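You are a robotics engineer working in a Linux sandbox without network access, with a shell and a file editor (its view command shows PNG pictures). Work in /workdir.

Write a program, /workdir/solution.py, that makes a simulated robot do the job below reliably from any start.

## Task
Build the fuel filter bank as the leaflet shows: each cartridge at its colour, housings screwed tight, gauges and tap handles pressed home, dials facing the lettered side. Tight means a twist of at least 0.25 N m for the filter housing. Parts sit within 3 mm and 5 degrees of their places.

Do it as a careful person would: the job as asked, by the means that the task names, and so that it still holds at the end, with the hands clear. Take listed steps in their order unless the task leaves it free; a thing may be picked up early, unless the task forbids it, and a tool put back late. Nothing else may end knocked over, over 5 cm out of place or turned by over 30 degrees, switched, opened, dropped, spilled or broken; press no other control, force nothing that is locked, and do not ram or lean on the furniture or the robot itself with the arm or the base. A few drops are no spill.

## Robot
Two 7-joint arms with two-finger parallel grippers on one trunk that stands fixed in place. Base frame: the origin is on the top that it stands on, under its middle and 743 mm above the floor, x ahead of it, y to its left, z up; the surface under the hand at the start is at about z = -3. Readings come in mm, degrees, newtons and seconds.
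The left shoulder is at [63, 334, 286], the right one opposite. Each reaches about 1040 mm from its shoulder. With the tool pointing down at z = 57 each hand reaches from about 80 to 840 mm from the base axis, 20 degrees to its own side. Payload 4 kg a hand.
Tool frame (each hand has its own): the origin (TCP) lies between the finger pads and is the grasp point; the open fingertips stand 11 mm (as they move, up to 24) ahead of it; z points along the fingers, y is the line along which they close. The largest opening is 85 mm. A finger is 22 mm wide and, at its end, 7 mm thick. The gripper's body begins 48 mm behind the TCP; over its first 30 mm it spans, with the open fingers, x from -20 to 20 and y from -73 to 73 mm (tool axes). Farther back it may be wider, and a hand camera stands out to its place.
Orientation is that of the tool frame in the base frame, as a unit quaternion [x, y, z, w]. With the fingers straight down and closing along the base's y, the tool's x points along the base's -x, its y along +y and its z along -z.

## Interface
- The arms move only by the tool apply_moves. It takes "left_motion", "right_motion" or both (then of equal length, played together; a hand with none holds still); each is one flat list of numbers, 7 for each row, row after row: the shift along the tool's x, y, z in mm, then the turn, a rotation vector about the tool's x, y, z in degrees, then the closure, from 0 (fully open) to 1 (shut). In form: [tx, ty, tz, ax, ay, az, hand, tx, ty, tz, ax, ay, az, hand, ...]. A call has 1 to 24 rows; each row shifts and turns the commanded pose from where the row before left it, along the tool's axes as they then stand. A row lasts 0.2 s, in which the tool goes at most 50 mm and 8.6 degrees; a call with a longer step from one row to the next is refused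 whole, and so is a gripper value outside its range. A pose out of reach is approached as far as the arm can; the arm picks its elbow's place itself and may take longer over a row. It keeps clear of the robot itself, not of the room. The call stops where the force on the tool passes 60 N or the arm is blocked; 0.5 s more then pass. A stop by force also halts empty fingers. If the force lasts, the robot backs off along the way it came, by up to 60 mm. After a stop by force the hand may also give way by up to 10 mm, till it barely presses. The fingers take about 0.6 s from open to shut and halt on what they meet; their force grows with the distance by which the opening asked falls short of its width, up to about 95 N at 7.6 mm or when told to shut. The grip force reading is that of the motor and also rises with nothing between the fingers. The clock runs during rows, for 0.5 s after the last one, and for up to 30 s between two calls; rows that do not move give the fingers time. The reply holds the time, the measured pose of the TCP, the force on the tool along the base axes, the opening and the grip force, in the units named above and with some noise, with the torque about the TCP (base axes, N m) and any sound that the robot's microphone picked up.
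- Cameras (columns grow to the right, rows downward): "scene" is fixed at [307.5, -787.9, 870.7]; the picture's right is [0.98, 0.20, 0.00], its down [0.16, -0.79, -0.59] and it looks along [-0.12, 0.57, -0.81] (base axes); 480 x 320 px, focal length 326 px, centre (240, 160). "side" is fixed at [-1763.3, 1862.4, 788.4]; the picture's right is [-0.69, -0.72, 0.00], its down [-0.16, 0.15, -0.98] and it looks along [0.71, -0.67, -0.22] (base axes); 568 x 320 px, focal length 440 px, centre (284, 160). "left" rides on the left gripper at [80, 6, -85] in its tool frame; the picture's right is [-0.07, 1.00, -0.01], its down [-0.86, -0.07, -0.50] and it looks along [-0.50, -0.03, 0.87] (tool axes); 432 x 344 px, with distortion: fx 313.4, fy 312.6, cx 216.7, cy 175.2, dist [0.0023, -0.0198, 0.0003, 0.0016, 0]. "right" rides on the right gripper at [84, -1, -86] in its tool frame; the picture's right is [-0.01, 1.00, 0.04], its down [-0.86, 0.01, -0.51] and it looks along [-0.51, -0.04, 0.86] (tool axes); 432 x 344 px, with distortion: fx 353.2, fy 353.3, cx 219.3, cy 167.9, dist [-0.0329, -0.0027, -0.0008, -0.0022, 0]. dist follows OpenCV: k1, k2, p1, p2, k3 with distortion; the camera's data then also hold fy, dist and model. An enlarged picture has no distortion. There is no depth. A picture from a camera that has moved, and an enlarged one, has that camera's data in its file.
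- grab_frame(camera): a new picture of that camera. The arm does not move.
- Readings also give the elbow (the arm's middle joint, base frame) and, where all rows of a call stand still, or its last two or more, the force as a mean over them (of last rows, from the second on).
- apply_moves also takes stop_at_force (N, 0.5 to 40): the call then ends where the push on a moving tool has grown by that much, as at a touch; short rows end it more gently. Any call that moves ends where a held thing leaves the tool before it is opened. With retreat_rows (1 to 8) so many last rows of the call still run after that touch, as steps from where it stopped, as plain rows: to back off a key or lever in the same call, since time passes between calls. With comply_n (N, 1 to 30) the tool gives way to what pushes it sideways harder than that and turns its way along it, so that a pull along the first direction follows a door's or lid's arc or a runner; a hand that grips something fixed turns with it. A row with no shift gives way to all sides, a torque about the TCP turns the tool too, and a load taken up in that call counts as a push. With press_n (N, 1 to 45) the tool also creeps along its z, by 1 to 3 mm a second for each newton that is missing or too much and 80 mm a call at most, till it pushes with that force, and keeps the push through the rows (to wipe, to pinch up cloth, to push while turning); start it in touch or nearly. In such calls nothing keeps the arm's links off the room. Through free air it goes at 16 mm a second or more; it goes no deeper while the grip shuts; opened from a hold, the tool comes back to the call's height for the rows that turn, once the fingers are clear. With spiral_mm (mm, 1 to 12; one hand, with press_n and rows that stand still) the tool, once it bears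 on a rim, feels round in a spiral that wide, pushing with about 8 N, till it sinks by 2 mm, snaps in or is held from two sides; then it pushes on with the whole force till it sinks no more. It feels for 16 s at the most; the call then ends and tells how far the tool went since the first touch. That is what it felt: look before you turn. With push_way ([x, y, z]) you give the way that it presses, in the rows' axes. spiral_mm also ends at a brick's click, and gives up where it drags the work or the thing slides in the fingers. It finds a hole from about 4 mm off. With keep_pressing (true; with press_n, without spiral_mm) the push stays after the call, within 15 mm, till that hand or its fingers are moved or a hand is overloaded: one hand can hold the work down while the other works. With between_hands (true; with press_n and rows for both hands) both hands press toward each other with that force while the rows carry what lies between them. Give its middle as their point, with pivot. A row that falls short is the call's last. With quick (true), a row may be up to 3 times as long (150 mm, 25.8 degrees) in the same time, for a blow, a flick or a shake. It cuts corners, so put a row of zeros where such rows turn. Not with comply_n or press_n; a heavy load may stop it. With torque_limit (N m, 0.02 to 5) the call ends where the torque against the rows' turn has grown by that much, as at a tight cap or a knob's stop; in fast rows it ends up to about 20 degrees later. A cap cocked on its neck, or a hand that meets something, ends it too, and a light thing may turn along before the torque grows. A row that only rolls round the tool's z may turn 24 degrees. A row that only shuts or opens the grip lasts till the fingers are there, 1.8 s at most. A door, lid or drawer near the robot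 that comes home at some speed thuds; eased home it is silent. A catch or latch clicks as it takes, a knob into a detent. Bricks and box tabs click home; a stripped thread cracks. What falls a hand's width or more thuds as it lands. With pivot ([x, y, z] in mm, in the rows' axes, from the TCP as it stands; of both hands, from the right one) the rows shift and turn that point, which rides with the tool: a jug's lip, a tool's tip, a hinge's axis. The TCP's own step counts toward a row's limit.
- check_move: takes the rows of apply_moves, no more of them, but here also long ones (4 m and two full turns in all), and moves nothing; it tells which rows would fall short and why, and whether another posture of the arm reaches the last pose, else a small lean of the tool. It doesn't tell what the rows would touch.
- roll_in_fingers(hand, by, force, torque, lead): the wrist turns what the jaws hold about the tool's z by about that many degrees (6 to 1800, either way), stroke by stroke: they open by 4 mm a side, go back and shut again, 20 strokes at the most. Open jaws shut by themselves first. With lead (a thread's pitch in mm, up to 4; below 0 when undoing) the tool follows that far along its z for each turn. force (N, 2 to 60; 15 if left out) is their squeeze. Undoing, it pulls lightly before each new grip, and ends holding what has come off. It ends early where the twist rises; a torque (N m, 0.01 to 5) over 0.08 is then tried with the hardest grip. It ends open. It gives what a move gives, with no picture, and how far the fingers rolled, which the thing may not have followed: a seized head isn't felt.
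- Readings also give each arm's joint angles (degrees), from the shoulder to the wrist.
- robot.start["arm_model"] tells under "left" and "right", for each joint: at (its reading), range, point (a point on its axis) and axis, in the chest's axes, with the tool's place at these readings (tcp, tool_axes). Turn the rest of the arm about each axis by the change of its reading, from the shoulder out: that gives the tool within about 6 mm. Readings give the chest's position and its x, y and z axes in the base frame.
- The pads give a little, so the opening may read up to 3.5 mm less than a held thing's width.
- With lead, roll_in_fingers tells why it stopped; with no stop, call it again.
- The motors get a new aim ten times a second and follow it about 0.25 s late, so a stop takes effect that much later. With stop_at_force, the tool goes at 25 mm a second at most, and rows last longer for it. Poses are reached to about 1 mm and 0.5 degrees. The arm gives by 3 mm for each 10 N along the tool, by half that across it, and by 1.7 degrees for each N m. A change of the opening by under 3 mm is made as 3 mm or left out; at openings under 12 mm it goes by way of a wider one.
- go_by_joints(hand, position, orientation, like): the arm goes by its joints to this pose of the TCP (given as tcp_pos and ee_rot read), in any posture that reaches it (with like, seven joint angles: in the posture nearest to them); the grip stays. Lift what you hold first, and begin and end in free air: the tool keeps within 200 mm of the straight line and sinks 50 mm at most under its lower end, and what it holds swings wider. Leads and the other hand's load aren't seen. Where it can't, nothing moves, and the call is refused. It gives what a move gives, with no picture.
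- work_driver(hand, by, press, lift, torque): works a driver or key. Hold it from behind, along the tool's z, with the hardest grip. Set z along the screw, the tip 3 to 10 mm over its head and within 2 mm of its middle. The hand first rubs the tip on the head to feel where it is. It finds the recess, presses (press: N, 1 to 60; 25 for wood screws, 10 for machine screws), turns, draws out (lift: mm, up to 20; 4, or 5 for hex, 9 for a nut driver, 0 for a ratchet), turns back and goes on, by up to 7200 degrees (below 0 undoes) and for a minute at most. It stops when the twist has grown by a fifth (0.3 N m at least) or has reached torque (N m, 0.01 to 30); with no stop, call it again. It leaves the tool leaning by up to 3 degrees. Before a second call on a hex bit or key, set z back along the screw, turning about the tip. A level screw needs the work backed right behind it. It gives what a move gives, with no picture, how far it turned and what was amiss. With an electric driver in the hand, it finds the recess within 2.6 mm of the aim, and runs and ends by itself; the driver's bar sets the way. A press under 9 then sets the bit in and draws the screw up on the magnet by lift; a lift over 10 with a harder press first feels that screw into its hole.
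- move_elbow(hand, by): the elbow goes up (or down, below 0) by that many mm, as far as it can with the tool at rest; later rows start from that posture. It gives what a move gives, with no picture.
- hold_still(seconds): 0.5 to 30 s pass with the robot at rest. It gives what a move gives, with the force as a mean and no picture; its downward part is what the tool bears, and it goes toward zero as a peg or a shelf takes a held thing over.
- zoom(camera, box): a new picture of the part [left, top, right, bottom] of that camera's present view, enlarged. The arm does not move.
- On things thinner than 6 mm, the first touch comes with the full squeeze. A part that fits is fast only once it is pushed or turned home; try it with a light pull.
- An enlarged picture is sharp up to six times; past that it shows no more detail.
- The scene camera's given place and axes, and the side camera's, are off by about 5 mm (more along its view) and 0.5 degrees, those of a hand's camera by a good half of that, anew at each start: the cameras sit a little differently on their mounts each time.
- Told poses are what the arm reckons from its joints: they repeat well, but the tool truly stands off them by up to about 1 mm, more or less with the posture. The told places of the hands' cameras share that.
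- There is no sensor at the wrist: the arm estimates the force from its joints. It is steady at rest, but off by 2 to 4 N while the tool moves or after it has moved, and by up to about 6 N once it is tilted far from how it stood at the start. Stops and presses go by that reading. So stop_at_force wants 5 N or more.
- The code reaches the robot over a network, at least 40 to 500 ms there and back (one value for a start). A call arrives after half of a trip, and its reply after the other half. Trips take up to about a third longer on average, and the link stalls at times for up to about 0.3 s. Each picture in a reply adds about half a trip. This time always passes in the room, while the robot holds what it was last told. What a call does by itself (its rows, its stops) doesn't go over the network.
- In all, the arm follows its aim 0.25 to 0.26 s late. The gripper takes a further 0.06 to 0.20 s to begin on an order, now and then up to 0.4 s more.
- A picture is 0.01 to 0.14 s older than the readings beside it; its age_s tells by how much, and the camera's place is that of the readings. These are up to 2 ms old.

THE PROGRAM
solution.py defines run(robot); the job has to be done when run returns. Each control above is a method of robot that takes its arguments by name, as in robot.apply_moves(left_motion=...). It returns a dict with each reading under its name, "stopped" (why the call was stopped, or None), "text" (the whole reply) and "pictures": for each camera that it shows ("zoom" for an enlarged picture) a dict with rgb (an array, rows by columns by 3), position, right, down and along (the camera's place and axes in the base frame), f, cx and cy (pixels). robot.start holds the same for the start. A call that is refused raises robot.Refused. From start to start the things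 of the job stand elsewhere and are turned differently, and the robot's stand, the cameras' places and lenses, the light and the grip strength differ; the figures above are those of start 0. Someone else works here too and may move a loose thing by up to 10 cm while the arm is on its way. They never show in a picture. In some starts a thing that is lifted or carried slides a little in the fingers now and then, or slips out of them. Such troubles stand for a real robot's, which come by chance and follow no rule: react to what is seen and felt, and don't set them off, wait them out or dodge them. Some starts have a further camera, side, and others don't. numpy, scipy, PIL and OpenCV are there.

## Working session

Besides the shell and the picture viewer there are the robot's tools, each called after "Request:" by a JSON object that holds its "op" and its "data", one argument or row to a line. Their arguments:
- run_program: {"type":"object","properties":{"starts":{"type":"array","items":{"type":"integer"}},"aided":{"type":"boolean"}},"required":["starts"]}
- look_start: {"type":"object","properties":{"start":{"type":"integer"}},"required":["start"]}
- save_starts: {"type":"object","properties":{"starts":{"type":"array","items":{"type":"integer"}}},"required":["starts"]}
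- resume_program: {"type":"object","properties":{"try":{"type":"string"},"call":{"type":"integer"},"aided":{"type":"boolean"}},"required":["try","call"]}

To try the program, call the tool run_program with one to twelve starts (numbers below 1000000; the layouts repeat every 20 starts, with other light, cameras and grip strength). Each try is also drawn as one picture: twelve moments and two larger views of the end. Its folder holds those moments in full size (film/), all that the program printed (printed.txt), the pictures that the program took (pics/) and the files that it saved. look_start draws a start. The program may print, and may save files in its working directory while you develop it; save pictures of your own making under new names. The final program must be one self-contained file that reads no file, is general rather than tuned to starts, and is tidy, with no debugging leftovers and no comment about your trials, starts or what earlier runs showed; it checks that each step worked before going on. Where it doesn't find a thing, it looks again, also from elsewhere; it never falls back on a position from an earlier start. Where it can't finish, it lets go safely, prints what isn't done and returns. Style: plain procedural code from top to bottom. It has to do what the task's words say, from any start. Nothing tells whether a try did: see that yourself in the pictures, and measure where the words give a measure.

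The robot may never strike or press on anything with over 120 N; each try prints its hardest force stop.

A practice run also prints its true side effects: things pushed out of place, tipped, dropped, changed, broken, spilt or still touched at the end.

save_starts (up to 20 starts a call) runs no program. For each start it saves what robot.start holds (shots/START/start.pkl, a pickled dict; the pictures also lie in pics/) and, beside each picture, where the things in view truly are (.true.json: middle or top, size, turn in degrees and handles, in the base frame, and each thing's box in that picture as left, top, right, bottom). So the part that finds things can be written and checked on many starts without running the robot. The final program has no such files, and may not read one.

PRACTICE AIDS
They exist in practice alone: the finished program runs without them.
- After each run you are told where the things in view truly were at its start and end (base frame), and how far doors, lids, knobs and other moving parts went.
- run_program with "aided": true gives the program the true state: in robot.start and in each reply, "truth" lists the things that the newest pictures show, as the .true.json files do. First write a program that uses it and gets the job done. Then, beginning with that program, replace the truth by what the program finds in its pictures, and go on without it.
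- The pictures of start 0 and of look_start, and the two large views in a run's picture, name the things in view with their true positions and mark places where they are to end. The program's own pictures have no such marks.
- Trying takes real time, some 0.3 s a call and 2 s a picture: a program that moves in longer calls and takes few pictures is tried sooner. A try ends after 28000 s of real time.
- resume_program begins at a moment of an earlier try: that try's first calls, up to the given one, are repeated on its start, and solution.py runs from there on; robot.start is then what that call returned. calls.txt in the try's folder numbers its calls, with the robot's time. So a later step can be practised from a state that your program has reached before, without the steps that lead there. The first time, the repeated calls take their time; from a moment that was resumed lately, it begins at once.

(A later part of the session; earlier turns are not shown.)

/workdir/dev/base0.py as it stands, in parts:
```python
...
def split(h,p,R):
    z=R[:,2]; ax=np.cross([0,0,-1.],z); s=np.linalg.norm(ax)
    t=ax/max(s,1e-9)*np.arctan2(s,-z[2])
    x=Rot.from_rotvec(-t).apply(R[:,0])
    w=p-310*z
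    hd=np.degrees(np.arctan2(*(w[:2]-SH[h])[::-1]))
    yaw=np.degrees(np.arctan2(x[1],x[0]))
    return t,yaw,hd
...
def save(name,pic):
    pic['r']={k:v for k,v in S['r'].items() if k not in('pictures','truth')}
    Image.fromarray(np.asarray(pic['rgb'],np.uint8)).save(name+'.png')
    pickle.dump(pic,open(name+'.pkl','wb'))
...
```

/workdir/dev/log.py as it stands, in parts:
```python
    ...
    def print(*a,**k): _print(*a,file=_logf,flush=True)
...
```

View /tmp/e.png

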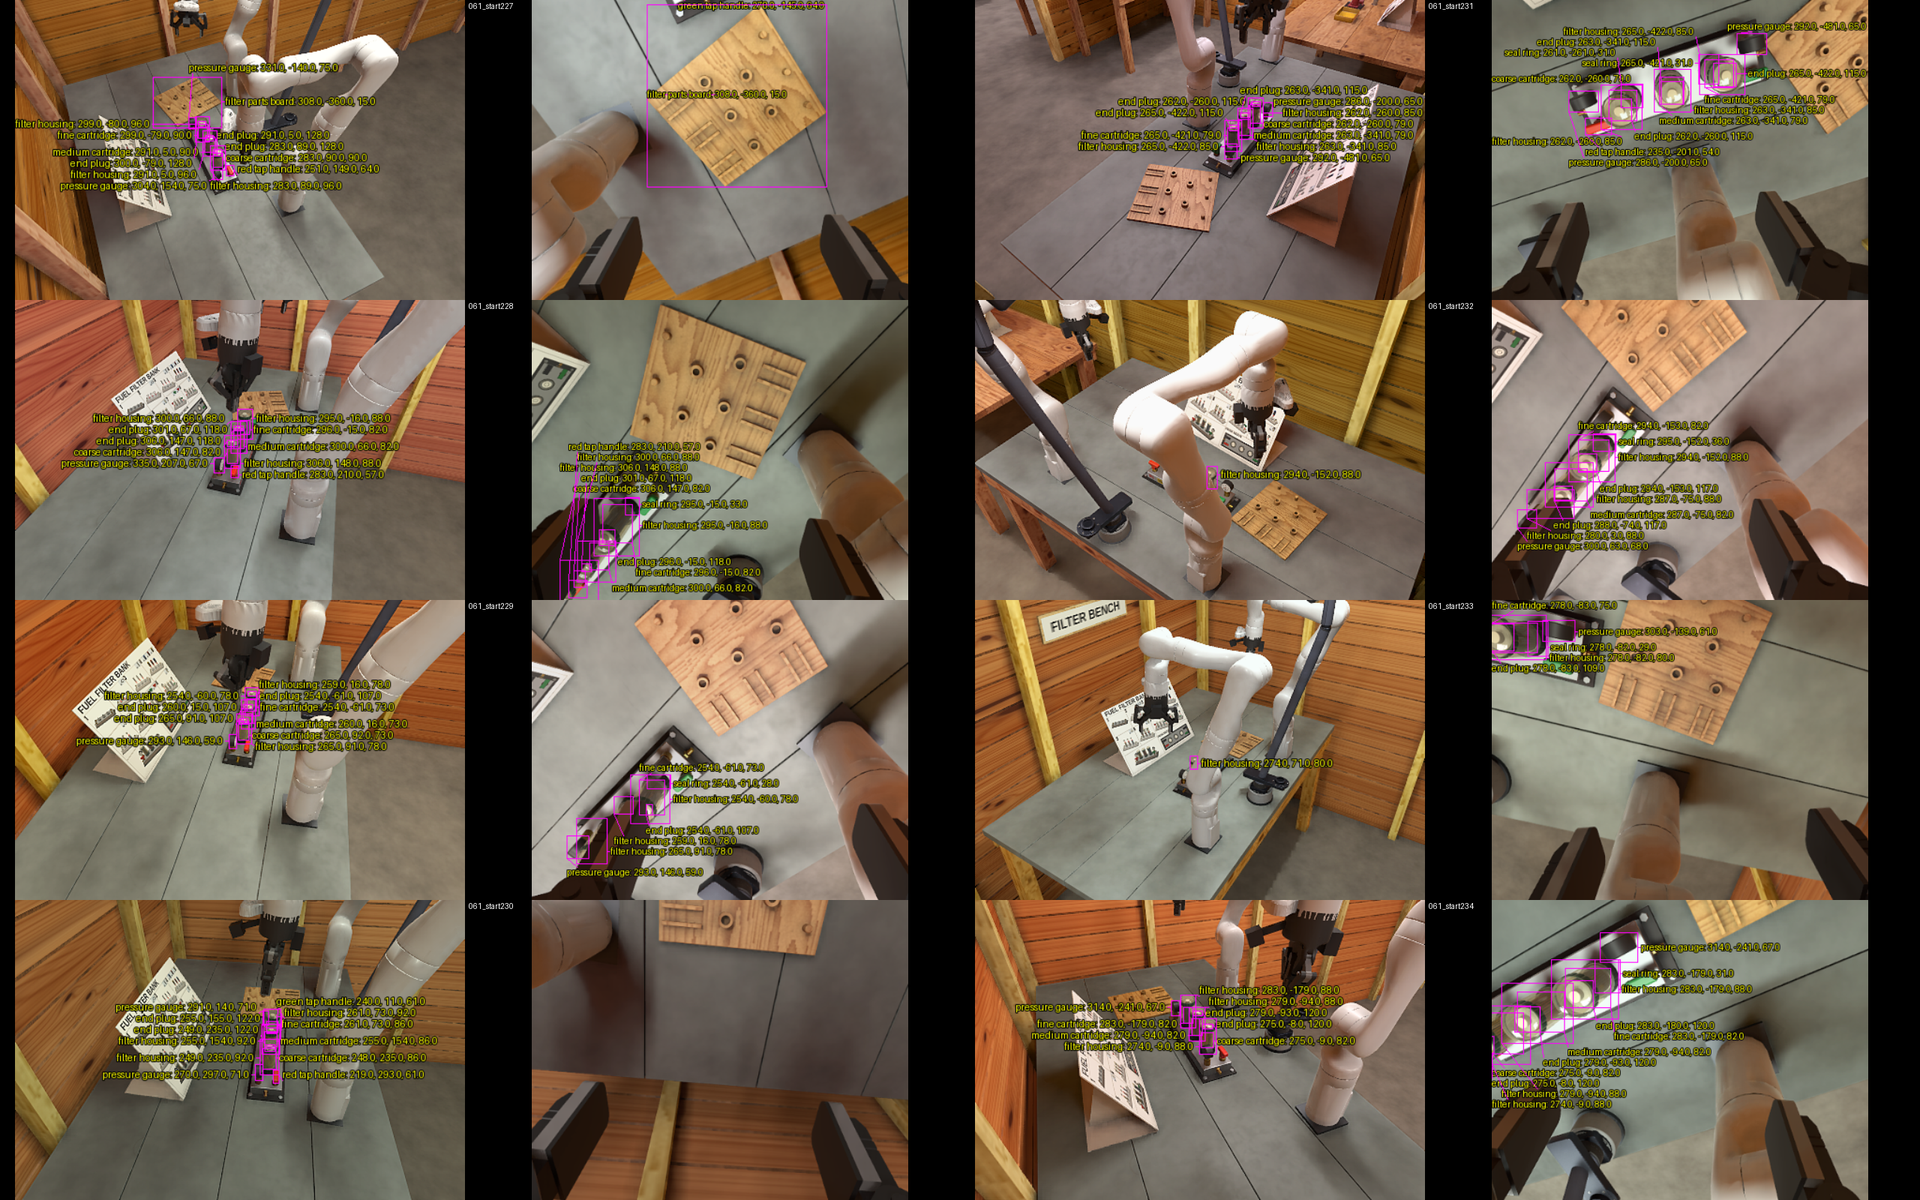

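View /tmp/l.png

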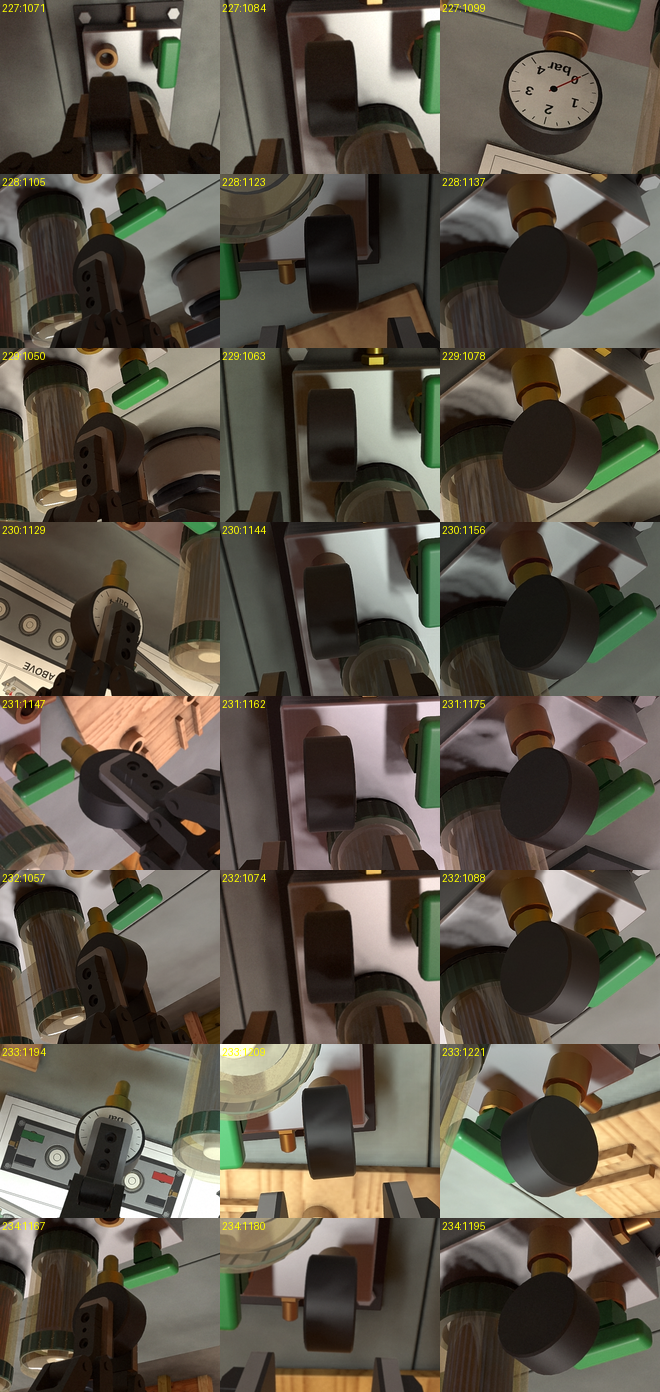

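Request:
{"op": "run_program", "data": {
  "starts": [235,236,237,238,58217,123459,777006,904411]
}}

```text
start 235: the program ran to its end; ended at 2678 s after 1164 calls; force stops 0; side effects: none; picture: runs/062_start235/film.png
truly, at the start (base frame, mm): seal ring middle [233.0, -377.0, 16.0], turned 103.0 degrees; core tube middle [440.0, -327.0, 41.0], turned -21.0 degrees; coarse cartridge middle [305.0, 131.0, 31.0], turned 57.0 degrees; end plug middle [354.0, -549.0, 19.0], turned -177.0 degrees; seal ring middle [252.0, -455.0, 16.0], turned -63.0 degrees; core tube middle [446.0, -382.0, 41.0], turned -92.0 degrees; medium cartridge middle [410.0, 211.0, 31.0], turned 178.0 degrees; end plug middle [208.0, -353.0, 19.0], turned 97.0 degrees; seal ring middle [272.0, -527.0, 16.0], turned 99.0 degrees; core tube middle [461.0, -482.0, 41.0], turned -92.0 degrees; fine cartridge middle [284.0, 208.0, 31.0], turned 72.0 degrees; end plug middle [513.0, -378.0, 9.0], turned 34.0 degrees; filter housing middle [467.0, 371.0, 21.0], turned -115.0 degrees; filter housing middle [590.0, 249.0, 21.0], turned 155.0 degrees; filter housing middle [411.0, 84.0, 21.0], turned -131.0 degrees; pressure gauge middle [483.0, -285.0, 5.0], turned 57.0 degrees
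truly, at the end (base frame, mm): core tube middle [283.0, 4.0, 85.0], turned 52.0 degrees; coarse cartridge middle [284.0, 4.0, 85.0], turned 85.0 degrees; end plug middle [283.0, 5.0, 123.0], turned -161.0 degrees; seal ring middle [285.0, -81.0, 34.0], turned 51.0 degrees; core tube middle [286.0, -81.0, 85.0], turned 35.0 degrees; medium cartridge middle [286.0, -82.0, 85.0], turned -137.0 degrees; end plug middle [289.0, -166.0, 123.0], turned -66.0 degrees; seal ring middle [289.0, -165.0, 34.0], turned -171.0 degrees; core tube middle [289.0, -166.0, 85.0], turned 47.0 degrees; fine cartridge middle [289.0, -166.0, 85.0], turned -15.0 degrees; end plug middle [286.0, -81.0, 123.0], turned 109.0 degrees; filter housing middle [289.0, -166.0, 91.0], turned -165.0 degrees; filter housing middle [286.0, -81.0, 91.0], turned 13.0 degrees; filter housing middle [283.0, 4.0, 91.0], turned -168.0 degrees; pressure gauge middle [318.0, -228.0, 70.0], turned -89.0 degrees; red tap handle middle [253.0, 66.0, 59.0], turned -88.0 degrees
Setback with a plug: the right hand missed the plug.
Setback with a plug: a part is no longer where it was.
Setback with a plug: a part is no longer where it was.
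Setback with a plug: the left hand missed the plug.
The filter bank is built.

start 236: the program ran to its end; ended at 2626 s after 1160 calls; force stops 0; side effects: none; picture: runs/062_start236/film.png
truly, at the start (base frame, mm): seal ring middle [196.0, -299.0, 11.0], turned 82.0 degrees; core tube middle [372.0, -313.0, 35.0], turned -30.0 degrees; coarse cartridge middle [250.0, 362.0, 25.0], turned -51.0 degrees; end plug middle [180.0, -65.0, 5.0], turned 49.0 degrees; seal ring middle [197.0, -368.0, 11.0], turned 84.0 degrees; core tube middle [384.0, -369.0, 35.0], turned 106.0 degrees; medium cartridge middle [384.0, 303.0, 25.0], turned -89.0 degrees; end plug middle [221.0, -157.0, 5.0], turned -110.0 degrees; seal ring middle [197.0, -446.0, 11.0], turned 102.0 degrees; core tube middle [379.0, -421.0, 35.0], turned 18.0 degrees; fine cartridge middle [210.0, 141.0, 25.0], turned 48.0 degrees; end plug middle [428.0, -172.0, 5.0], turned -89.0 degrees; filter housing middle [459.0, 464.0, 16.0], turned -34.0 degrees; filter housing middle [500.0, 238.0, 16.0], turned 70.0 degrees; filter housing middle [376.0, 241.0, 16.0], turned 157.0 degrees; pressure gauge middle [345.0, -384.0, 11.0], turned -171.0 degrees
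truly, at the end (base frame, mm): seal ring middle [288.0, 64.0, 28.0], turned -171.0 degrees; coarse cartridge middle [288.0, 64.0, 75.0], turned -12.0 degrees; end plug middle [289.0, 63.0, 111.0], turned 133.0 degrees; seal ring middle [285.0, -95.0, 28.0], turned 168.0 degrees; medium cartridge middle [286.0, -16.0, 75.0], turned -155.0 degrees; end plug middle [285.0, -95.0, 111.0], turned -114.0 degrees; seal ring middle [287.0, -16.0, 28.0], turned -103.0 degrees; fine cartridge middle [285.0, -95.0, 75.0], turned 73.0 degrees; end plug middle [287.0, -15.0, 111.0], turned -15.0 degrees; filter housing middle [287.0, -16.0, 81.0], turned 92.0 degrees; filter housing middle [288.0, 63.0, 81.0], turned 172.0 degrees; filter housing middle [285.0, -95.0, 81.0], turned -23.0 degrees; pressure gauge middle [309.0, -154.0, 61.0], turned -92.0 degrees; red tap handle middle [264.0, 123.0, 51.0], turned -92.0 degrees; pressure gauge middle [315.0, 122.0, 61.0], turned -92.0 degrees; green tap handle middle [259.0, -153.0, 51.0], turned 89.0 degrees
Setback with a housing: a part is no longer where it was.
Setback with a gauge: the gauge is not clearly seen in the fingers.
Setback with a gauge: a part is no longer where it was.
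The filter bank is built.

start 237: the program ran to its end; ended at 2503 s after 1247 calls; force stops 0; side effects: none; picture: runs/062_start237/film.png
truly, at the start (base frame, mm): seal ring middle [240.0, -340.0, 12.0], turned 79.0 degrees; core tube middle [395.0, -351.0, 36.0], turned -138.0 degrees; coarse cartridge middle [352.0, 367.0, 26.0], turned -146.0 degrees; end plug middle [205.0, -577.0, 6.0], turned 125.0 degrees; seal ring middle [233.0, -413.0, 12.0], turned -102.0 degrees; core tube middle [418.0, -389.0, 36.0], turned -70.0 degrees; medium cartridge middle [441.0, 222.0, 26.0], turned 124.0 degrees; end plug middle [321.0, -396.0, 16.0], turned 11.0 degrees; seal ring middle [232.0, -486.0, 12.0], turned 90.0 degrees; core tube middle [434.0, -476.0, 36.0], turned -173.0 degrees; fine cartridge middle [301.0, 111.0, 26.0], turned -135.0 degrees; end plug middle [142.0, -431.0, 6.0], turned 76.0 degrees; filter housing middle [469.0, 347.0, 17.0], turned 6.0 degrees; filter housing middle [573.0, 229.0, 17.0], turned -173.0 degrees; filter housing middle [443.0, 57.0, 17.0], turned 10.0 degrees; pressure gauge middle [457.0, -422.0, 8.0], turned 100.0 degrees
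truly, at the end (base frame, mm): seal ring middle [287.0, -14.0, 29.0], turned 118.0 degrees; coarse cartridge middle [286.0, -14.0, 77.0], turned -153.0 degrees; end plug middle [287.0, -14.0, 112.0], turned -10.0 degrees; medium cartridge middle [282.0, -94.0, 77.0], turned 85.0 degrees; end plug middle [283.0, -94.0, 112.0], turned 162.0 degrees; seal ring middle [278.0, -173.0, 29.0], turned 165.0 degrees; core tube middle [278.0, -173.0, 77.0], turned -53.0 degrees; fine cartridge middle [278.0, -174.0, 77.0], turned -109.0 degrees; end plug middle [278.0, -174.0, 112.0], turned 92.0 degrees; filter housing middle [282.0, -94.0, 83.0], turned -12.0 degrees; filter housing middle [278.0, -173.0, 83.0], turned -29.0 degrees; filter housing middle [286.0, -14.0, 83.0], turned -8.0 degrees; pressure gauge middle [300.0, -234.0, 63.0], turned -93.0 degrees; red tap handle middle [264.0, 46.0, 52.0], turned -93.0 degrees; pressure gauge middle [315.0, 43.0, 63.0], turned -93.0 degrees; green tap handle middle [249.0, -231.0, 52.0], turned -93.0 degrees
Setback with a ring: a part is no longer where it was.
Setback with a ring: the left arm was stopped (stopped (left hand): the held thing left the tool; the commanded pose is now the measured one).
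Setback with a ring: the left arm was stopped (stopped in row 5 (left hand): the held thing left the tool; the commanded pose is now the measured one).
Setback with a handle: the right arm was stopped (stopped in row 5 (right hand): the held thing left the tool; the commanded pose is now the measured one).
Setback with a handle: the right hand missed the handle.
Setback with a handle: a part is no longer where it was.
Setback with a handle: there is no way to the seat.
The filter bank is built.

start 238: the program ran to its end; ended at 1736 s after 852 calls; force stops 0; side effects: none; picture: runs/062_start238/film.png
truly, at the start (base frame, mm): core tube middle [329.0, -401.0, 34.0], turned -153.0 degrees; coarse cartridge middle [144.0, 34.0, 25.0], turned 70.0 degrees; end plug middle [168.0, -306.0, 4.0], turned -126.0 degrees; seal ring middle [226.0, -552.0, 10.0], turned -46.0 degrees; core tube middle [342.0, -436.0, 34.0], turned -33.0 degrees; medium cartridge middle [351.0, 156.0, 25.0], turned -163.0 degrees; end plug middle [362.0, -186.0, 4.0], turned -38.0 degrees; seal ring middle [268.0, -608.0, 10.0], turned -52.0 degrees; core tube middle [383.0, -496.0, 34.0], turned -63.0 degrees; fine cartridge middle [323.0, 296.0, 25.0], turned 28.0 degrees; end plug middle [211.0, -216.0, 4.0], turned 115.0 degrees; filter housing middle [450.0, 211.0, 16.0], turned -63.0 degrees; filter housing middle [147.0, 140.0, 42.0], turned -99.0 degrees; filter housing middle [390.0, 37.0, 16.0], turned 32.0 degrees; pressure gauge middle [449.0, -434.0, 1.0], turned 173.0 degrees; red tap handle middle [138.0, 254.0, -1.0], turned -9.0 degrees
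truly, at the end (base frame, mm): seal ring middle [215.0, -464.0, 13.0], turned -58.0 degrees; core tube middle [330.0, -403.0, 34.0], turned -152.0 degrees; coarse cartridge middle [144.0, 34.0, 25.0], turned 70.0 degrees; end plug middle [168.0, -306.0, 4.0], turned -126.0 degrees; seal ring middle [279.0, -12.0, 27.0], turned 77.0 degrees; core tube middle [343.0, -436.0, 34.0], turned -32.0 degrees; medium cartridge middle [351.0, 156.0, 25.0], turned -163.0 degrees; end plug middle [362.0, -186.0, 4.0], turned -38.0 degrees; seal ring middle [287.0, -89.0, 27.0], turned 54.0 degrees; core tube middle [385.0, -497.0, 34.0], turned -63.0 degrees; fine cartridge middle [323.0, 296.0, 25.0], turned 28.0 degrees; end plug middle [211.0, -216.0, 4.0], turned 115.0 degrees; filter housing middle [450.0, 211.0, 16.0], turned -63.0 degrees; filter housing middle [147.0, 140.0, 42.0], turned -99.0 degrees; filter housing middle [390.0, 37.0, 16.0], turned 32.0 degrees; pressure gauge middle [449.0, -434.0, 1.0], turned 173.0 degrees
Setback with a ring: the right arm was stopped (stopped (right hand): the held thing left the tool; the commanded pose is now the measured one).
Setback with a ring: none is to be found.
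Not done: ring, tube, tube, tube, yellow cartridge, red cartridge, blue cartridge, plug, plug, plug, housing, housing, housing, red handle, green handle, gauge, gauge.

start 58217: the program ran to its end; ended at 2164 s after 1047 calls; force stops 0; side effects: none; picture: runs/062_start58217/film.png
truly, at the start (base frame, mm): seal ring middle [240.0, -340.0, 12.0], turned 79.0 degrees; core tube middle [395.0, -351.0, 36.0], turned -138.0 degrees; coarse cartridge middle [352.0, 367.0, 26.0], turned -146.0 degrees; end plug middle [205.0, -577.0, 6.0], turned 125.0 degrees; seal ring middle [233.0, -413.0, 12.0], turned -102.0 degrees; core tube middle [418.0, -389.0, 36.0], turned -70.0 degrees; medium cartridge middle [441.0, 222.0, 26.0], turned 124.0 degrees; end plug middle [321.0, -396.0, 16.0], turned 11.0 degrees; seal ring middle [232.0, -486.0, 12.0], turned 90.0 degrees; core tube middle [434.0, -476.0, 36.0], turned -173.0 degrees; fine cartridge middle [301.0, 111.0, 26.0], turned -135.0 degrees; end plug middle [142.0, -431.0, 6.0], turned 76.0 degrees; filter housing middle [469.0, 347.0, 17.0], turned 6.0 degrees; filter housing middle [573.0, 229.0, 17.0], turned -173.0 degrees; filter housing middle [443.0, 57.0, 17.0], turned 10.0 degrees; pressure gauge middle [457.0, -421.0, 8.0], turned 100.0 degrees
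truly, at the end (base frame, mm): coarse cartridge middle [287.0, -14.0, 77.0], turned 105.0 degrees; end plug middle [282.0, -94.0, 112.0], turned -13.0 degrees; seal ring middle [282.0, -94.0, 29.0], turned 15.0 degrees; medium cartridge middle [282.0, -94.0, 77.0], turned 33.0 degrees; end plug middle [287.0, -14.0, 112.0], turned 158.0 degrees; seal ring middle [277.0, -174.0, 29.0], turned 161.0 degrees; fine cartridge middle [278.0, -173.0, 77.0], turned -107.0 degrees; end plug middle [278.0, -173.0, 112.0], turned 97.0 degrees; filter housing middle [282.0, -94.0, 83.0], turned -8.0 degrees; filter housing middle [278.0, -173.0, 83.0], turned -47.0 degrees; filter housing middle [286.0, -14.0, 83.0], turned -24.0 degrees; pressure gauge middle [300.0, -234.0, 63.0], turned -93.0 degrees; red tap handle middle [264.0, 46.0, 52.0], turned 86.0 degrees; pressure gauge middle [315.0, 43.0, 63.0], turned -93.0 degrees; green tap handle middle [249.0, -231.0, 52.0], turned 86.0 degrees; filter parts board middle [324.0, -411.0, 6.0], turned -91.0 degrees
The filter bank is built.

start 123459: the program ran to its end; ended at 2720 s after 1324 calls; force stops 0; side effects: none; picture: runs/062_start123459/film.png
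truly, at the start (base frame, mm): seal ring middle [237.0, 116.0, 14.0], turned 84.0 degrees; core tube middle [399.0, 140.0, 38.0], turned 41.0 degrees; coarse cartridge middle [228.0, 649.0, 28.0], turned -93.0 degrees; end plug middle [340.0, 333.0, 7.0], turned 125.0 degrees; seal ring middle [238.0, 50.0, 14.0], turned -82.0 degrees; core tube middle [404.0, 47.0, 38.0], turned -143.0 degrees; medium cartridge middle [260.0, 792.0, 28.0], turned -146.0 degrees; end plug middle [144.0, 182.0, 7.0], turned -170.0 degrees; seal ring middle [247.0, -23.0, 14.0], turned 92.0 degrees; core tube middle [442.0, 4.0, 38.0], turned 3.0 degrees; fine cartridge middle [111.0, 575.0, 28.0], turned -73.0 degrees; end plug middle [162.0, -67.0, 7.0], turned -33.0 degrees; filter housing middle [457.0, 769.0, 19.0], turned 23.0 degrees; filter housing middle [339.0, 666.0, 19.0], turned -12.0 degrees; filter housing middle [376.0, 523.0, 19.0], turned -114.0 degrees; pressure gauge middle [323.0, 17.0, 14.0], turned -16.0 degrees
truly, at the end (base frame, mm): seal ring middle [254.0, 276.0, 31.0], turned 58.0 degrees; core tube middle [243.0, 436.0, 79.0], turned -105.0 degrees; coarse cartridge middle [243.0, 436.0, 79.0], turned -151.0 degrees; end plug middle [243.0, 436.0, 114.0], turned 173.0 degrees; seal ring middle [247.0, 357.0, 31.0], turned -12.0 degrees; core tube middle [248.0, 357.0, 79.0], turned -142.0 degrees; medium cartridge middle [248.0, 356.0, 79.0], turned -151.0 degrees; end plug middle [253.0, 277.0, 114.0], turned -159.0 degrees; seal ring middle [243.0, 436.0, 31.0], turned -179.0 degrees; core tube middle [253.0, 277.0, 79.0], turned 58.0 degrees; fine cartridge middle [253.0, 277.0, 79.0], turned -69.0 degrees; end plug middle [249.0, 356.0, 114.0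], turned 137.0 degrees; filter housing middle [243.0, 436.0, 85.0], turned 117.0 degrees; filter housing middle [248.0, 357.0, 85.0], turned -126.0 degrees; filter housing middle [253.0, 277.0, 85.0], turned 106.0 degrees; pressure gauge middle [282.0, 219.0, 64.0], turned -85.0 degrees
Setback with a tube: the right arm was stopped (stopped (right hand): the held thing left the tool; the commanded pose is now the measured one).
The filter bank is built.

start 777006: the program ran to its end; ended at 2692 s after 1163 calls; force stops 0; side effects: none; picture: runs/062_start777006/film.png
truly, at the start (base frame, mm): core tube middle [273.0, 59.0, 39.0], turned -115.0 degrees; coarse cartridge middle [288.0, 812.0, 29.0], turned -143.0 degrees; end plug middle [521.0, 21.0, 8.0], turned -64.0 degrees; seal ring middle [145.0, -114.0, 15.0], turned -73.0 degrees; core tube middle [283.0, -18.0, 39.0], turned -109.0 degrees; medium cartridge middle [360.0, 671.0, 29.0], turned -12.0 degrees; end plug middle [471.0, 146.0, 8.0], turned 103.0 degrees; seal ring middle [185.0, -182.0, 15.0], turned -68.0 degrees; core tube middle [330.0, -75.0, 39.0], turned -146.0 degrees; fine cartridge middle [405.0, 575.0, 29.0], turned 65.0 degrees; end plug middle [439.0, -191.0, 8.0], turned -123.0 degrees; filter housing middle [525.0, 752.0, 20.0], turned -136.0 degrees; filter housing middle [504.0, 623.0, 20.0], turned -164.0 degrees; filter housing middle [494.0, 521.0, 20.0], turned -7.0 degrees; pressure gauge middle [207.0, -3.0, 15.0], turned -55.0 degrees; red tap handle middle [310.0, 548.0, 3.0], turned 133.0 degrees
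truly, at the end (base frame, mm): core tube middle [294.0, 386.0, 80.0], turned -103.0 degrees; coarse cartridge middle [294.0, 385.0, 80.0], turned -157.0 degrees; seal ring middle [284.0, 225.0, 32.0], turned -151.0 degrees; core tube middle [289.0, 305.0, 80.0], turned -96.0 degrees; medium cartridge middle [289.0, 305.0, 80.0], turned -27.0 degrees; core tube middle [284.0, 225.0, 80.0], turned -75.0 degrees; fine cartridge middle [284.0, 226.0, 80.0], turned 57.0 degrees; end plug middle [295.0, 386.0, 116.0], turned 16.0 degrees; filter housing middle [294.0, 386.0, 86.0], turned 22.0 degrees; filter housing middle [284.0, 225.0, 86.0], turned 4.0 degrees; filter housing middle [289.0, 306.0, 86.0], turned -78.0 degrees; pressure gauge middle [306.0, 164.0, 66.0], turned -93.0 degrees; red tap handle middle [272.0, 447.0, 56.0], turned 86.0 degrees; pressure gauge middle [323.0, 444.0, 66.0], turned -94.0 degrees; green tap handle middle [255.0, 167.0, 56.0], turned -93.0 degrees
Setback with a ring: the right arm was stopped (stopped in row 7 (right hand): the held thing left the tool; the commanded pose is now the measured one).
Setback with a ring: a part lies otherwise than it seemed.
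Setback with a ring: the left hand missed the ring.
Setback with a ring: a part lies otherwise than it seemed.
The filter bank is built.

start 904411: the program ran to its end; ended at 2393 s after 1145 calls; force stops 0; side effects: none; picture: runs/062_start904411/film.png
truly, at the start (base frame, mm): seal ring middle [109.0, -652.0, 13.0], turned -56.0 degrees; core tube middle [253.0, -553.0, 38.0], turned -125.0 degrees; coarse cartridge middle [398.0, -213.0, 28.0], turned -132.0 degrees; end plug middle [327.0, -302.0, 7.0], turned 66.0 degrees; seal ring middle [137.0, -724.0, 13.0], turned -76.0 degrees; core tube middle [320.0, -645.0, 38.0], turned 137.0 degrees; medium cartridge middle [271.0, 130.0, 28.0], turned 37.0 degrees; end plug middle [223.0, -538.0, 7.0], turned 33.0 degrees; seal ring middle [171.0, -787.0, 13.0], turned 94.0 degrees; core tube middle [329.0, -726.0, 38.0], turned 177.0 degrees; fine cartridge middle [236.0, 1.0, 28.0], turned -34.0 degrees; end plug middle [429.0, -832.0, 7.0], turned -97.0 degrees; filter housing middle [435.0, 118.0, 19.0], turned 21.0 degrees; filter housing middle [386.0, 17.0, 19.0], turned 178.0 degrees; filter housing middle [439.0, -92.0, 19.0], turned 17.0 degrees; pressure gauge middle [490.0, -654.0, 3.0], turned 157.0 degrees
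truly, at the end (base frame, mm): seal ring middle [264.0, -422.0, 31.0], turned -76.0 degrees; core tube middle [262.0, -261.0, 79.0], turned -12.0 degrees; coarse cartridge middle [261.0, -261.0, 79.0], turned -119.0 degrees; end plug middle [265.0, -422.0, 115.0], turned 62.0 degrees; seal ring middle [264.0, -341.0, 31.0], turned 14.0 degrees; core tube middle [265.0, -422.0, 79.0], turned 167.0 degrees; medium cartridge middle [264.0, -341.0, 79.0], turned 36.0 degrees; end plug middle [262.0, -261.0, 115.0], turned 107.0 degrees; seal ring middle [262.0, -260.0, 31.0], turned -162.0 degrees; core tube middle [264.0, -341.0, 79.0], turned 178.0 degrees; fine cartridge middle [265.0, -422.0, 79.0], turned 159.0 degrees; end plug middle [263.0, -341.0, 115.0], turned -69.0 degrees; filter housing middle [262.0, -260.0, 85.0], turned 39.0 degrees; filter housing middle [263.0, -341.0, 85.0], turned 36.0 degrees; filter housing middle [265.0, -422.0, 85.0], turned 16.0 degrees; pressure gauge middle [292.0, -481.0, 65.0], turned -89.0 degrees
Setback with a handle: the right arm was stopped (stopped (right hand): the held thing left the tool; the commanded pose is now the measured one).
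The filter bank is built.
```

```bash
cd /workdir && cmp solution.py dev/solution_060.py; cat src/p4a_scan.py; sed -n 100,270p src/p4b_find.py; sed -n 1,40p src/p2_fit.py
```

```text
# ---------------------------------------------------------------- searching pictures for shapes

# Ranges of log(red / green), log(blue / green) and log brightness, all measured against the bench's grey.
# The last one is the wall of a tube, which is also told by its rows of holes.
PAINTS = {
    "red": ((0.5, 3), (-0.75, 0.3), (-9, 9)),
    "yellow": ((0.0, 0.42), (-3, -0.55), (-9, 9)),
    "blue": ((-2, -0.08), (0.22, 3), (-9, 9)),
    "green": ((-3, -0.33), (-2, 0.1), (-9, 9)),
    "moss": ((-0.5, -0.06), (-0.35, 0.06), (-9, 9)),
    "amber": ((0.03, 0.4), (-0.5, -0.05), (-9, 9)),
    "brass": ((0.08, 0.9), (-3, -0.4), (-9, 9)),
    "tan": ((0.09, 0.9), (-3, -0.12), (-9, 9)),
    "white": ((-0.1, 0.2), (-0.22, 0.15), (0.08, 9)),
    "steel": ((-0.1, 0.25), (-0.25, 0.15), (-9, 9)),
    "dark": ((-0.15, 0.4), (-0.45, 0.25), (-9, -0.08)),
    "black": ((-0.3, 0.4), (-0.4, 0.3), (-9, -0.8)),
    "holes": ((-0.15, 0.4), (-0.45, 0.25), (-9, 9)),
}
DIRECTIONS = 8


def tint_of(view):
    red, green, blue = np.log(cv2.GaussianBlur(view["rgb"].astype(np.float32), (0, 0), 0.8) + 8).transpose(2, 0, 1)
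    return np.dstack([red - green, blue - green, green])


def learn_grey(views):
    """Takes the commonest colour in each camera's views as the bench's grey."""
    for hand in {view["hand"] for view in views}:
        tints = np.vstack([tint_of(view)[:200:5, ::5, :2].reshape(-1, 2) for view in views if view["hand"] == hand])
        grey = np.median(tints, axis=0)
        W["grey"][hand] = np.median(tints[norm(tints - grey) < 0.12], axis=0)


def prepare(view, screens=()):
    """Adds maps to a view: what the robot and the screens leave seen, where each paint is, and edges by direction."""
    hidden = np.pad(np.zeros(view["size"][::-1] - 2, np.uint8), 1, constant_values=1)
    for solid in screens_in(view, STAND + list(screens)):
        local = skin([solid])
        uv = pixels(view, local[local[:, 2] > 10])
        if len(uv) > 2:
            cv2.fillConvexPoly(hidden, cv2.convexHull(uv.astype(np.int32)), 1)
    view["seen"] = cv2.dilate(hidden, np.ones((7, 7))) == 0
    tint = tint_of(view) - np.r_[W["grey"][view["hand"]], 0]
    grey = view["seen"] & (norm(tint[..., :2]) < 0.08)
    tint[..., 2] -= np.median(tint[grey, 2] if grey.mean() > 0.05 else tint[..., 2])
    tint[(view["rgb"] > 240).all(-1), :2] = 0
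    view["paints"] = np.array([((tint > low) & (tint < high)).all(-1)
                               for low, high in map(np.transpose, PAINTS.values())])
    specks = cv2.cornerMinEigenVal(np.log(view["rgb"][..., 1].astype(np.float32) + 20), 5)
    view["paints"][-1] &= cv2.medianBlur(specks, 5) > 0.08 ** 2
    dx, dy = view["slopes"]
    edges = []
    for angle in np.arange(DIRECTIONS, dtype=np.float32) * np.float32(np.pi / DIRECTIONS):
        across, along = norm(dx * np.cos(angle) + dy * np.sin(angle)), norm(dx * np.sin(angle) - dy * np.cos(angle))
        strength = np.maximum(across - along, 0) ** 2
        edges.append((255 * strength / (strength + 16) * view["seen"]).astype(np.uint8))
    view["edges"] = [np.array([cv2.dilate(layer, np.ones((size, size))) for layer in edges]) for size in (1, 3, 5)]
    return view


def tally(view, maps, layers, points):
    """The mean of the maps' layers at those points of each set that are seen, and the share that is seen."""
    u, v = np.moveaxis(np.clip(project(view, points) + 0.5, 0, view["size"] - 1).astype(int), -1, 0)
    seen = view["seen"][v, u]
    return (maps[layers, v, u] * seen).sum(-1) / np.maximum(seen.sum(-1), 1), seen.mean(-1)


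def paint_match(view, probes, pose, spots=np.zeros((1, 3))):
    layers = [list(PAINTS).index(paint) for paint, _ in probes]
    return tally(view, view["paints"], layers, apply(pose, [point for _, point in probes]) + spots[:, None])


def edge_match(view, shape, pose, spots=np.zeros((1, 3)), slack=0, count=200):
    boundless = dict(view, centre=np.array([5000, 5000]), size=np.array([10000, 10000]))
    points, normals = outline(shape, inv(eye_of(view)) @ pose, boundless, [])
    if not len(points):
        return np.zeros(len(spots)), np.zeros(len(spots))
    chosen = np.linspace(0, len(points) - 1, min(count, len(points))).astype(int)
    layers = np.rint(heading(normals[chosen].T) * DIRECTIONS / 180).astype(int) % DIRECTIONS
    match, seen = tally(view, view["edges"][slack], layers, apply(pose, points[chosen]) + spots[:, None])
    return match / 255, seen


def spots_under(view, uv, heights):
    """Where the rays through these pixels come down to these heights."""
    eye = eye_of(view)
    rays = np.column_stack([(uv - view["centre"]) / view["f"], np.ones(len(uv))]) @ eye[:3, :3].T
    return eye[:3, 3] + rays * ((heights - eye[2, 3]) / np.minimum(rays[:, 2], -0.05))[:, None]


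def scan(view, shape, probes, rests, spots):
    """Tries the shape in each resting pose at each spot. Returns the best (score, pose) of each cell and rest."""
    found = []
    for rest in rests:
        paint, seen = paint_match(view, probes, rest, spots)
        good = (paint >= 0.6) & (seen >= 0.6)
        paint, near = paint[good], spots[good]
        cells = np.floor(near[:, :2] / 90) @ (1, 1000)
        for inside in (cells == number for number in np.unique(cells)):
            middle = near[inside].mean(0)
            edge, seen = edge_match(view, shape, shift(*middle) @ rest, near[inside] - middle, 1, 48)
            scores = edge * (1 + paint[inside]) / 2 * (seen >= 0.75)
            for _ in range(3):
                best = np.argmax(scores)
                if scores[best] > 0.3:
                    found.append((scores[best], shift(*near[inside][best]) @ rest))
                    scores[norm(near[inside] - near[inside][best]) < 15] = 0
    return found


def pooled(matches):
    """The mean of (match, share seen) pairs from several views, by what each has seen."""
    return sum(match * seen for match, seen in matches) / (0.1 + sum(seen for _, seen in matches))


def likeness(views, shape, probes, pose):
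    """How well edges and colours agree with the shape at this pose, from 0 to 1, over the views that show it."""
    pairs = [(edge_match(view, shape, pose), paint_match(view, probes, pose)) for view in views]
    return float(np.sum(pooled([(edge * paint, seen * probed) for (edge, seen), (paint, probed) in pairs])))


def grid(xs, ys, z):
    return np.array(list(itertools.product(xs, ys, [z])), float)


def floor_under(points):
    """The height of the bench, the tray or the bank under each point."""
    heights = np.full(np.shape(points)[:-1], W["bench"])
    for solid in W["bank_tops"] + W["tray"][:1]:
        over = distance(solid, points * (1, 1, 0) + solid["pose"][:3, 3] * UP) < 0
        heights = np.where(over, np.maximum(heights, solid["pose"][2, 3] + solid["half"][2]), heights)
    return heights




def find_tray(views, near=np.zeros(2), within=1e4, least=0.25):
    wood = [("tan", (x, y, 0)) for x in (-90, 0, 90) for y in (-50, 60)]
    rests = [turn(z=spin) @ magnify(W["scale"]) @ shift(z=TRAY_HEIGHT) for spin in range(-135, -44, 3)]
    spots = grid(range(110, 560, 4), W["bank"][1, 3] + np.arange(-640, 640, 4), W["bench"])
    spots = spots[norm(spots[:, :2] - near) < within]
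    pose, size = find_fixture("tray", views, TRAY[:1], TRAY[:6], wood, rests, spots, (5, 5, 0.01, 2, 0.01), least)
    W["tray"] = placed(scaled(TRAY, size), pose)


def follow_tray(views):
    """Brings the place of the loose tray up to date, if these views show enough of it."""
    views = showing(views, W["tray"][:1], np.eye(4), 0.6)
    for within in (25, 150) if views else ():
        with contextlib.suppress(Setback):
            return find_tray(views, W["tray"][0]["pose"][:2, 3], within, 0.4)


def find_leaflet(views):
    """Finds the leaflet by its lower edge: a line on the bench behind which it gets brighter, dark seams aside."""
    lights = [cv2.morphologyEx(tint_of(view)[..., 2], cv2.MORPH_CLOSE, np.ones((7, 7)))[None] for view in views]
    xs, ys, lines = np.arange(-480, 481, 4), np.arange(-150, 151, 2), []
    for spin in np.arange(-110, -70, 0.5):
        rest = shift(520, W["bank"][1, 3], W["bench"]) @ turn(z=spin)
        spots = apply(rest, grid(xs, ys, 0)).reshape(len(xs), len(ys), 1, 3)
        maps = [tally(view, light, 0, spots) for view, light in zip(views, lights)]
        rise = pooled([(np.clip(light[:, 2:] - light[:, :-2], 0, 0.3), seen[:, 2:] * seen[:, :-2])
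                       for light, seen in maps])
        total = np.cumsum(rise * (spots[:, 1:-1, 0, 0] > 380) - 0.1, axis=0)
        for steps in range(95, 117):
            gain = total[steps:] - total[:-steps]
            first, row = np.unravel_index(np.argmax(gain), gain.shape)
            lines.append((gain.max(), 4 * steps, rest @ shift(xs[first] + 2 * steps + 2, ys[row + 1])))
    gain, length, pose = max(lines, key=lambda line: line[0])
    log("leaflet", round(gain, 1), length, pose[:3, 3], heading(pose[:3, 0]))
    require(gain > 2, "the leaflet is not seen")
    W["leaflet"] = placed(scaled(LEAFLET, length / LEAFLET_WIDTH), pose)


# ---------------------------------------------------------------- finding the parts

PART_LIST = {("ring", None): 3, ("tube", None): 3, ("cartridge", "yellow"): 1, ("cartridge", "red"): 1,
             ("cartridge", "blue"): 1, ("plug", None): 3, ("housing", None): 3, ("handle", "red"): 1,
             ("handle", "green"): 1, ("gauge", None): 2}

# The ways in which each kind can rest on a flat top: its turn about x and y, and the turn about the vertical
# after which it looks the same again. The rare ones come of a fall.
USUAL_RESTS = {"ring": [(0, 0, 1)], "tube": [(0, 0, 1)], "cartridge": [(0, 0, 1)], "plug": [(0, 0, 1)],
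               "housing": [(0, 0, 1), (90, 0, 360)], "handle": [(0, 0, 180), (180, 0, 180), (90, 0, 360)],
               "gauge": [(90, 0, 360)]}
RARE_RESTS = {"ring": [], "tube": [(90, 0, 180)], "cartridge": [(90, 0, 180)],
              "plug": [(180, 0, 1), (45, 0, 360), (131.5, 0, 360)], "housing": [(180, 0, 1)], "handle": [(0, 46, 360)],
              "gauge": [(-90, 0, 360), (0, 69, 360), (0, 0, 180)]}


def height_of(kind):
    return corners_of(W["shapes"][kind])[:, 2].max()


def middle_of(part):
    return apply(part["pose"], (0, 0, height_of(part["kind"]) / 2))


def sort_of(thing):
    return thing["kind"], thing["colour"]


def swapped(part):
    """The part's pose with its ends swapped."""
    return part["pose"] @ shift(z=height_of(part["kind"])) @ turn(x=180)


def resting_poses(kind, rare):
    """For each way of resting, the poses with the part's middle at the origin, and the height of that middle."""
    for x, y, period in USUAL_RESTS[kind] + RARE_RESTS[kind] * rare:
        pose = turn(x, y) @ shift(z=-height_of(kind) / 2)
        step = 15 if kind in ("plug", "handle") else 7.5
        yield ([turn(z=spin) @ pose for spin in np.arange(0, period, step)],
               -corners_of(placed(W["shapes"][kind], pose))[:, 2].min())


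def probes_of(kind, colour, pose):
    """Points of a part, and the paint that is seen in their direction."""
    def circle(paint, z, radius):
        return [(paint, apply(turn(z=spin), (radius, 0, z))) for spin in range(0, 360, 90)]

    def along_top(paint, heights):
        return [(paint, apply(shift(z=z) @ turn(z=spin), 23 * pose[2, :3])) for z in heights for spin in (-25, 25)]

    upright, face_up = abs(pose[2, 2]) > 0.9, pose[2, 1] < -0.7
    probes = {"ring": circle("dark", 2.5, 22.2),
              "tube": (circle("black", 65, 1.5) + circle("steel", 55, 7) if upright else
                       [("holes", (0, 0, z)) for z in range(12, 55, 6)]),
              "cartridge": circle(colour, 12, 11.5) + circle(colour, 60, 11.5),
              "plug": circle("white", 13, 11) + circle("white", 18, 2),
              "housing": (circle("amber", 98, 11) + circle("amber", 50, 20) + circle("moss", 82, 23.5) if upright else
                          along_top("amber", (20, 50, 95)) + along_top("moss", (3, 12, 82, 88))),
              "handle": circle(colour, 6, 3) + [(colour, (x, 0, 19)) for x in (-17, -8, 8, 17)],
              "gauge": [("brass", (0, 0, z)) for z in (3, 7, 11, 15)] + circle("white" if face_up else "dark", 42, 7)}
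    return [(paint, np.array(point) * W["scale"]) for paint, point in probes[kind]]


def beside(part):
    """The solids round a part that rise above its foot."""
    centre, foot = middle_of(part), corners_of(shape_of(part))[:, 2].min()
    return [solid for solid in obstacles(but=part)
            if distance(solid, centre) < 350 and corners_of([solid])[:, 2].max() > foot + 1.5]


def refine(part, views, spread, reaches, start=None):
    """The pose near the part's, or near start, that fits the views best, and how well it fits the worst of them."""
    start, centre = part["pose"] if start is None else start, middle_of(part)
    others = beside(part)
    terms = [(W["shapes"][part["kind"]], view,
              lambda values, eye=inv(eye_of(view)): eye @ nudge(start, values, centre),
              screens_in(view, others)) for view in views]
    values, shares = fit(terms, spread, reaches)
    return nudge(start, values, centre), min(shares, default=0)


def busy_pixels(view, paint, size):
    """Pixels with this paint and with edges of most directions within size pixels of them."""
    window = np.ones((size // 2 | 1,) * 2)
    maps = [view["paints"][list(PAINTS).index(paint)] & view["seen"], *(view["edges"][0] > 153)]
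    near = [cv2.dilate(layer[::2, ::2].astype(np.uint8), window) for layer in maps]
    return 2 * np.argwhere((near[0] > 0) & (sum(near[1:]) > 4) & view["seen"][::2, ::2])[:, ::-1]


def has_room(part):
    """Whether the part would not stick in the bench or in any other thing; a tube may stand on a peg of the tray."""
    axis = apply(part["pose"], np.linspace(0, height_of(part["kind"]), 9)[:, None] * UP)
    points = np.vstack([skin(shape_of(part)), axis])
    solids = unpadded(solid for solid in obstacles() if all(solid is not peg for peg in W["tray"][6:9]))
    return clearance(points, solids, 0.0) > -5 and corners_of(shape_of(part))[:, 2].min() > W["bench"] - 4


def candidates(kind, colour, views, rare=False, near=None, within=1e4):
    """Parts of this sort that the views may show, each with a score."""
    shape, found = W["shapes"][kind], []
    for view in views:
        size = int(1.2 * max(height_of(kind), 50) * view["f"] / eye_of(view)[2, 3])
        for rests, height in resting_poses(kind, rare):
            probes = probes_of(kind, colour, rests[0])
            uv = busy_pixels(view, probes[0][0], size)
            floors = floor_under(spots_under(view, uv, W["bench"] + height + 5))
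            if kind == "ring":
                floors += RAIL_HEIGHT * W["scale"] * (np.abs(floors - W["bench"] - TRAY_HEIGHT * W["scale"]) < 2)
            spots = spots_under(view, uv, floors + height)
            spots = spots[(np.abs(spots[:, :2] - (330, W["bank"][1, 3])) < (380, 730)).all(1)]
            spots = spots if near is None else spots[norm(spots - near) < within]
            found += scan(view, shape, probes, rests, spots)
    parts, tried = [], []
    for _, pose in sorted(found, key=lambda item: -item[0]):
        part = {"kind": kind, "colour": colour, "pose": pose, "done": False, "tried": []}
        rivals = [other for other in tried if norm(middle_of(other) - middle_of(part)) < 14]
        if len(rivals) > 3 or any(norm(turn_of(inv(other["pose"]) @ pose)) < 25 for other in rivals):
            continue
        tried.append(dict(part))
        if not has_room(part):
            continue
        seeing = [view for view in views if in_picture(view, project(view, middle_of(part)))]
        seeing = showing(seeing, shape, pose, 0.6)
        options = [(refine(part, seeing, spread, (4, 3, 2, 2))[0], handicap)
                   for spread, handicap in (((3, 3, 0.3, 0.3, 0.3, 6), 0), ((3, 3, 5, 6, 6, 6), 0.04))]
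        scores = [likeness(seeing, shape, probes_of(kind, colour, p), p) - handicap for p, handicap in options]
        parts.append(dict(part, pose=options[np.argmax(scores)][0], score=max(scores)))
        if len(parts) >= 2 + 6 * rare + 5 * PART_LIST[kind, colour]:
            break
    return parts
# ---------------------------------------------------------------- fitting shapes to pictures

def make_view(hand, picture):
    """A picture without distortion, with its camera's told pose and its edges."""
    rgb = np.ascontiguousarray(picture["rgb"], np.uint8)
    f, cx, cy = picture["f"], picture["cx"] - 0.5, picture["cy"] - 0.5
    if "dist" in picture:
        lens = np.array([[f, 0, cx], [0, picture.get("fy", f), cy], [0, 0, 1]])
        plain = np.array([[f, 0, cx], [0, f, cy], [0, 0, 1]])
        maps = cv2.initUndistortRectifyMap(lens, np.array(picture["dist"], float), None, plain,
                                           rgb.shape[1::-1], cv2.CV_32FC1)
        rgb = cv2.remap(rgb, *maps, cv2.INTER_CUBIC, borderMode=cv2.BORDER_REPLICATE)
    tone = cv2.GaussianBlur(20 * np.sqrt(rgb.astype(np.float32) + 10), (0, 0), 0.9)
    return {"hand": hand, "rgb": rgb, "f": f, "centre": np.array([cx, cy]), "size": np.array(rgb.shape[1::-1]),
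            "told": frame(picture["position"], picture["along"], picture["right"]),
            "slopes": [cv2.Sobel(tone, cv2.CV_32F, *d) / 8 for d in ((1, 0), (0, 1))]}


def eye_of(view):
    return view["told"] @ W["lens_error"][view["hand"]]


def pixels(view, local):
    """Pixels of points given in the camera's frame."""
    return view["centre"] + view["f"] * local[..., :2] / np.maximum(local[..., 2:], 1)


def project(view, points):
    return pixels(view, apply(inv(eye_of(view)), points))


def in_picture(view, uv, border=2):
    return ((uv > border) & (uv < view["size"] - 1 - border)).all(-1)


def sample(image, uv):
    return cv2.remap(image, uv.astype(np.float32), None, cv2.INTER_LINEAR, borderMode=cv2.BORDER_REPLICATE)


def outline(shape, pose, view, screens):
```

```bash
cd /workdir && cat > /tmp/t7.py <<'E'
import json,glob,os,numpy as np
from PIL import Image, ImageDraw
P=np.array([215,-464,13.])
fs=sorted(glob.glob('/workdir/runs/062_start238/pics/*.png'),key=lambda f:int(os.path.basename(f).split('_')[0]))
print(len(fs)); print(open(fs[-1][:-4]+'.json').read()[:900])
out=[]
for f in fs:
    if not os.path.exists(f[:-4]+'.json'): continue
    j=json.load(open(f[:-4]+'.json'))
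    try: d=P-np.array(j['position']); x,y,z=d@j['right'],d@j['down'],d@j['along']
    except Exception as e: print('keys',list(j)); break
    im=Image.open(f).convert('RGB'); u,v=j['cx']+j['f']*x/z,j['cy']+j['f']*y/z
    if z>0 and 0<u<im.width and 0<v<im.height:
        r=j['f']*70/z; c=im.crop((u-r,v-r,u+r,v+r)).resize((260,260),Image.LANCZOS); ImageDraw.Draw(c).text((2,2),os.path.basename(f),fill=(255,255,0)); out.append(c)
out=out[-24:]; print(len(out))
w=Image.new('RGB',(260*6,260*4))
for k,c in enumerate(out): w.paste(c,(260*(k%6),260*(k//6)))
w.save('/tmp/a.png')
E
python3 /tmp/t7.py
```

```text
265
{"position": [484.8, -173.5, 295.2], "right": [-0.0, -1.0, -0.0032], "down": [-0.9263, -0.0012, 0.377], "along": [-0.377, 0.0029, -0.9263], "f": 1699.0, "cx": 217.7, "cy": 174.0, "age_s": 0.018}
24
```

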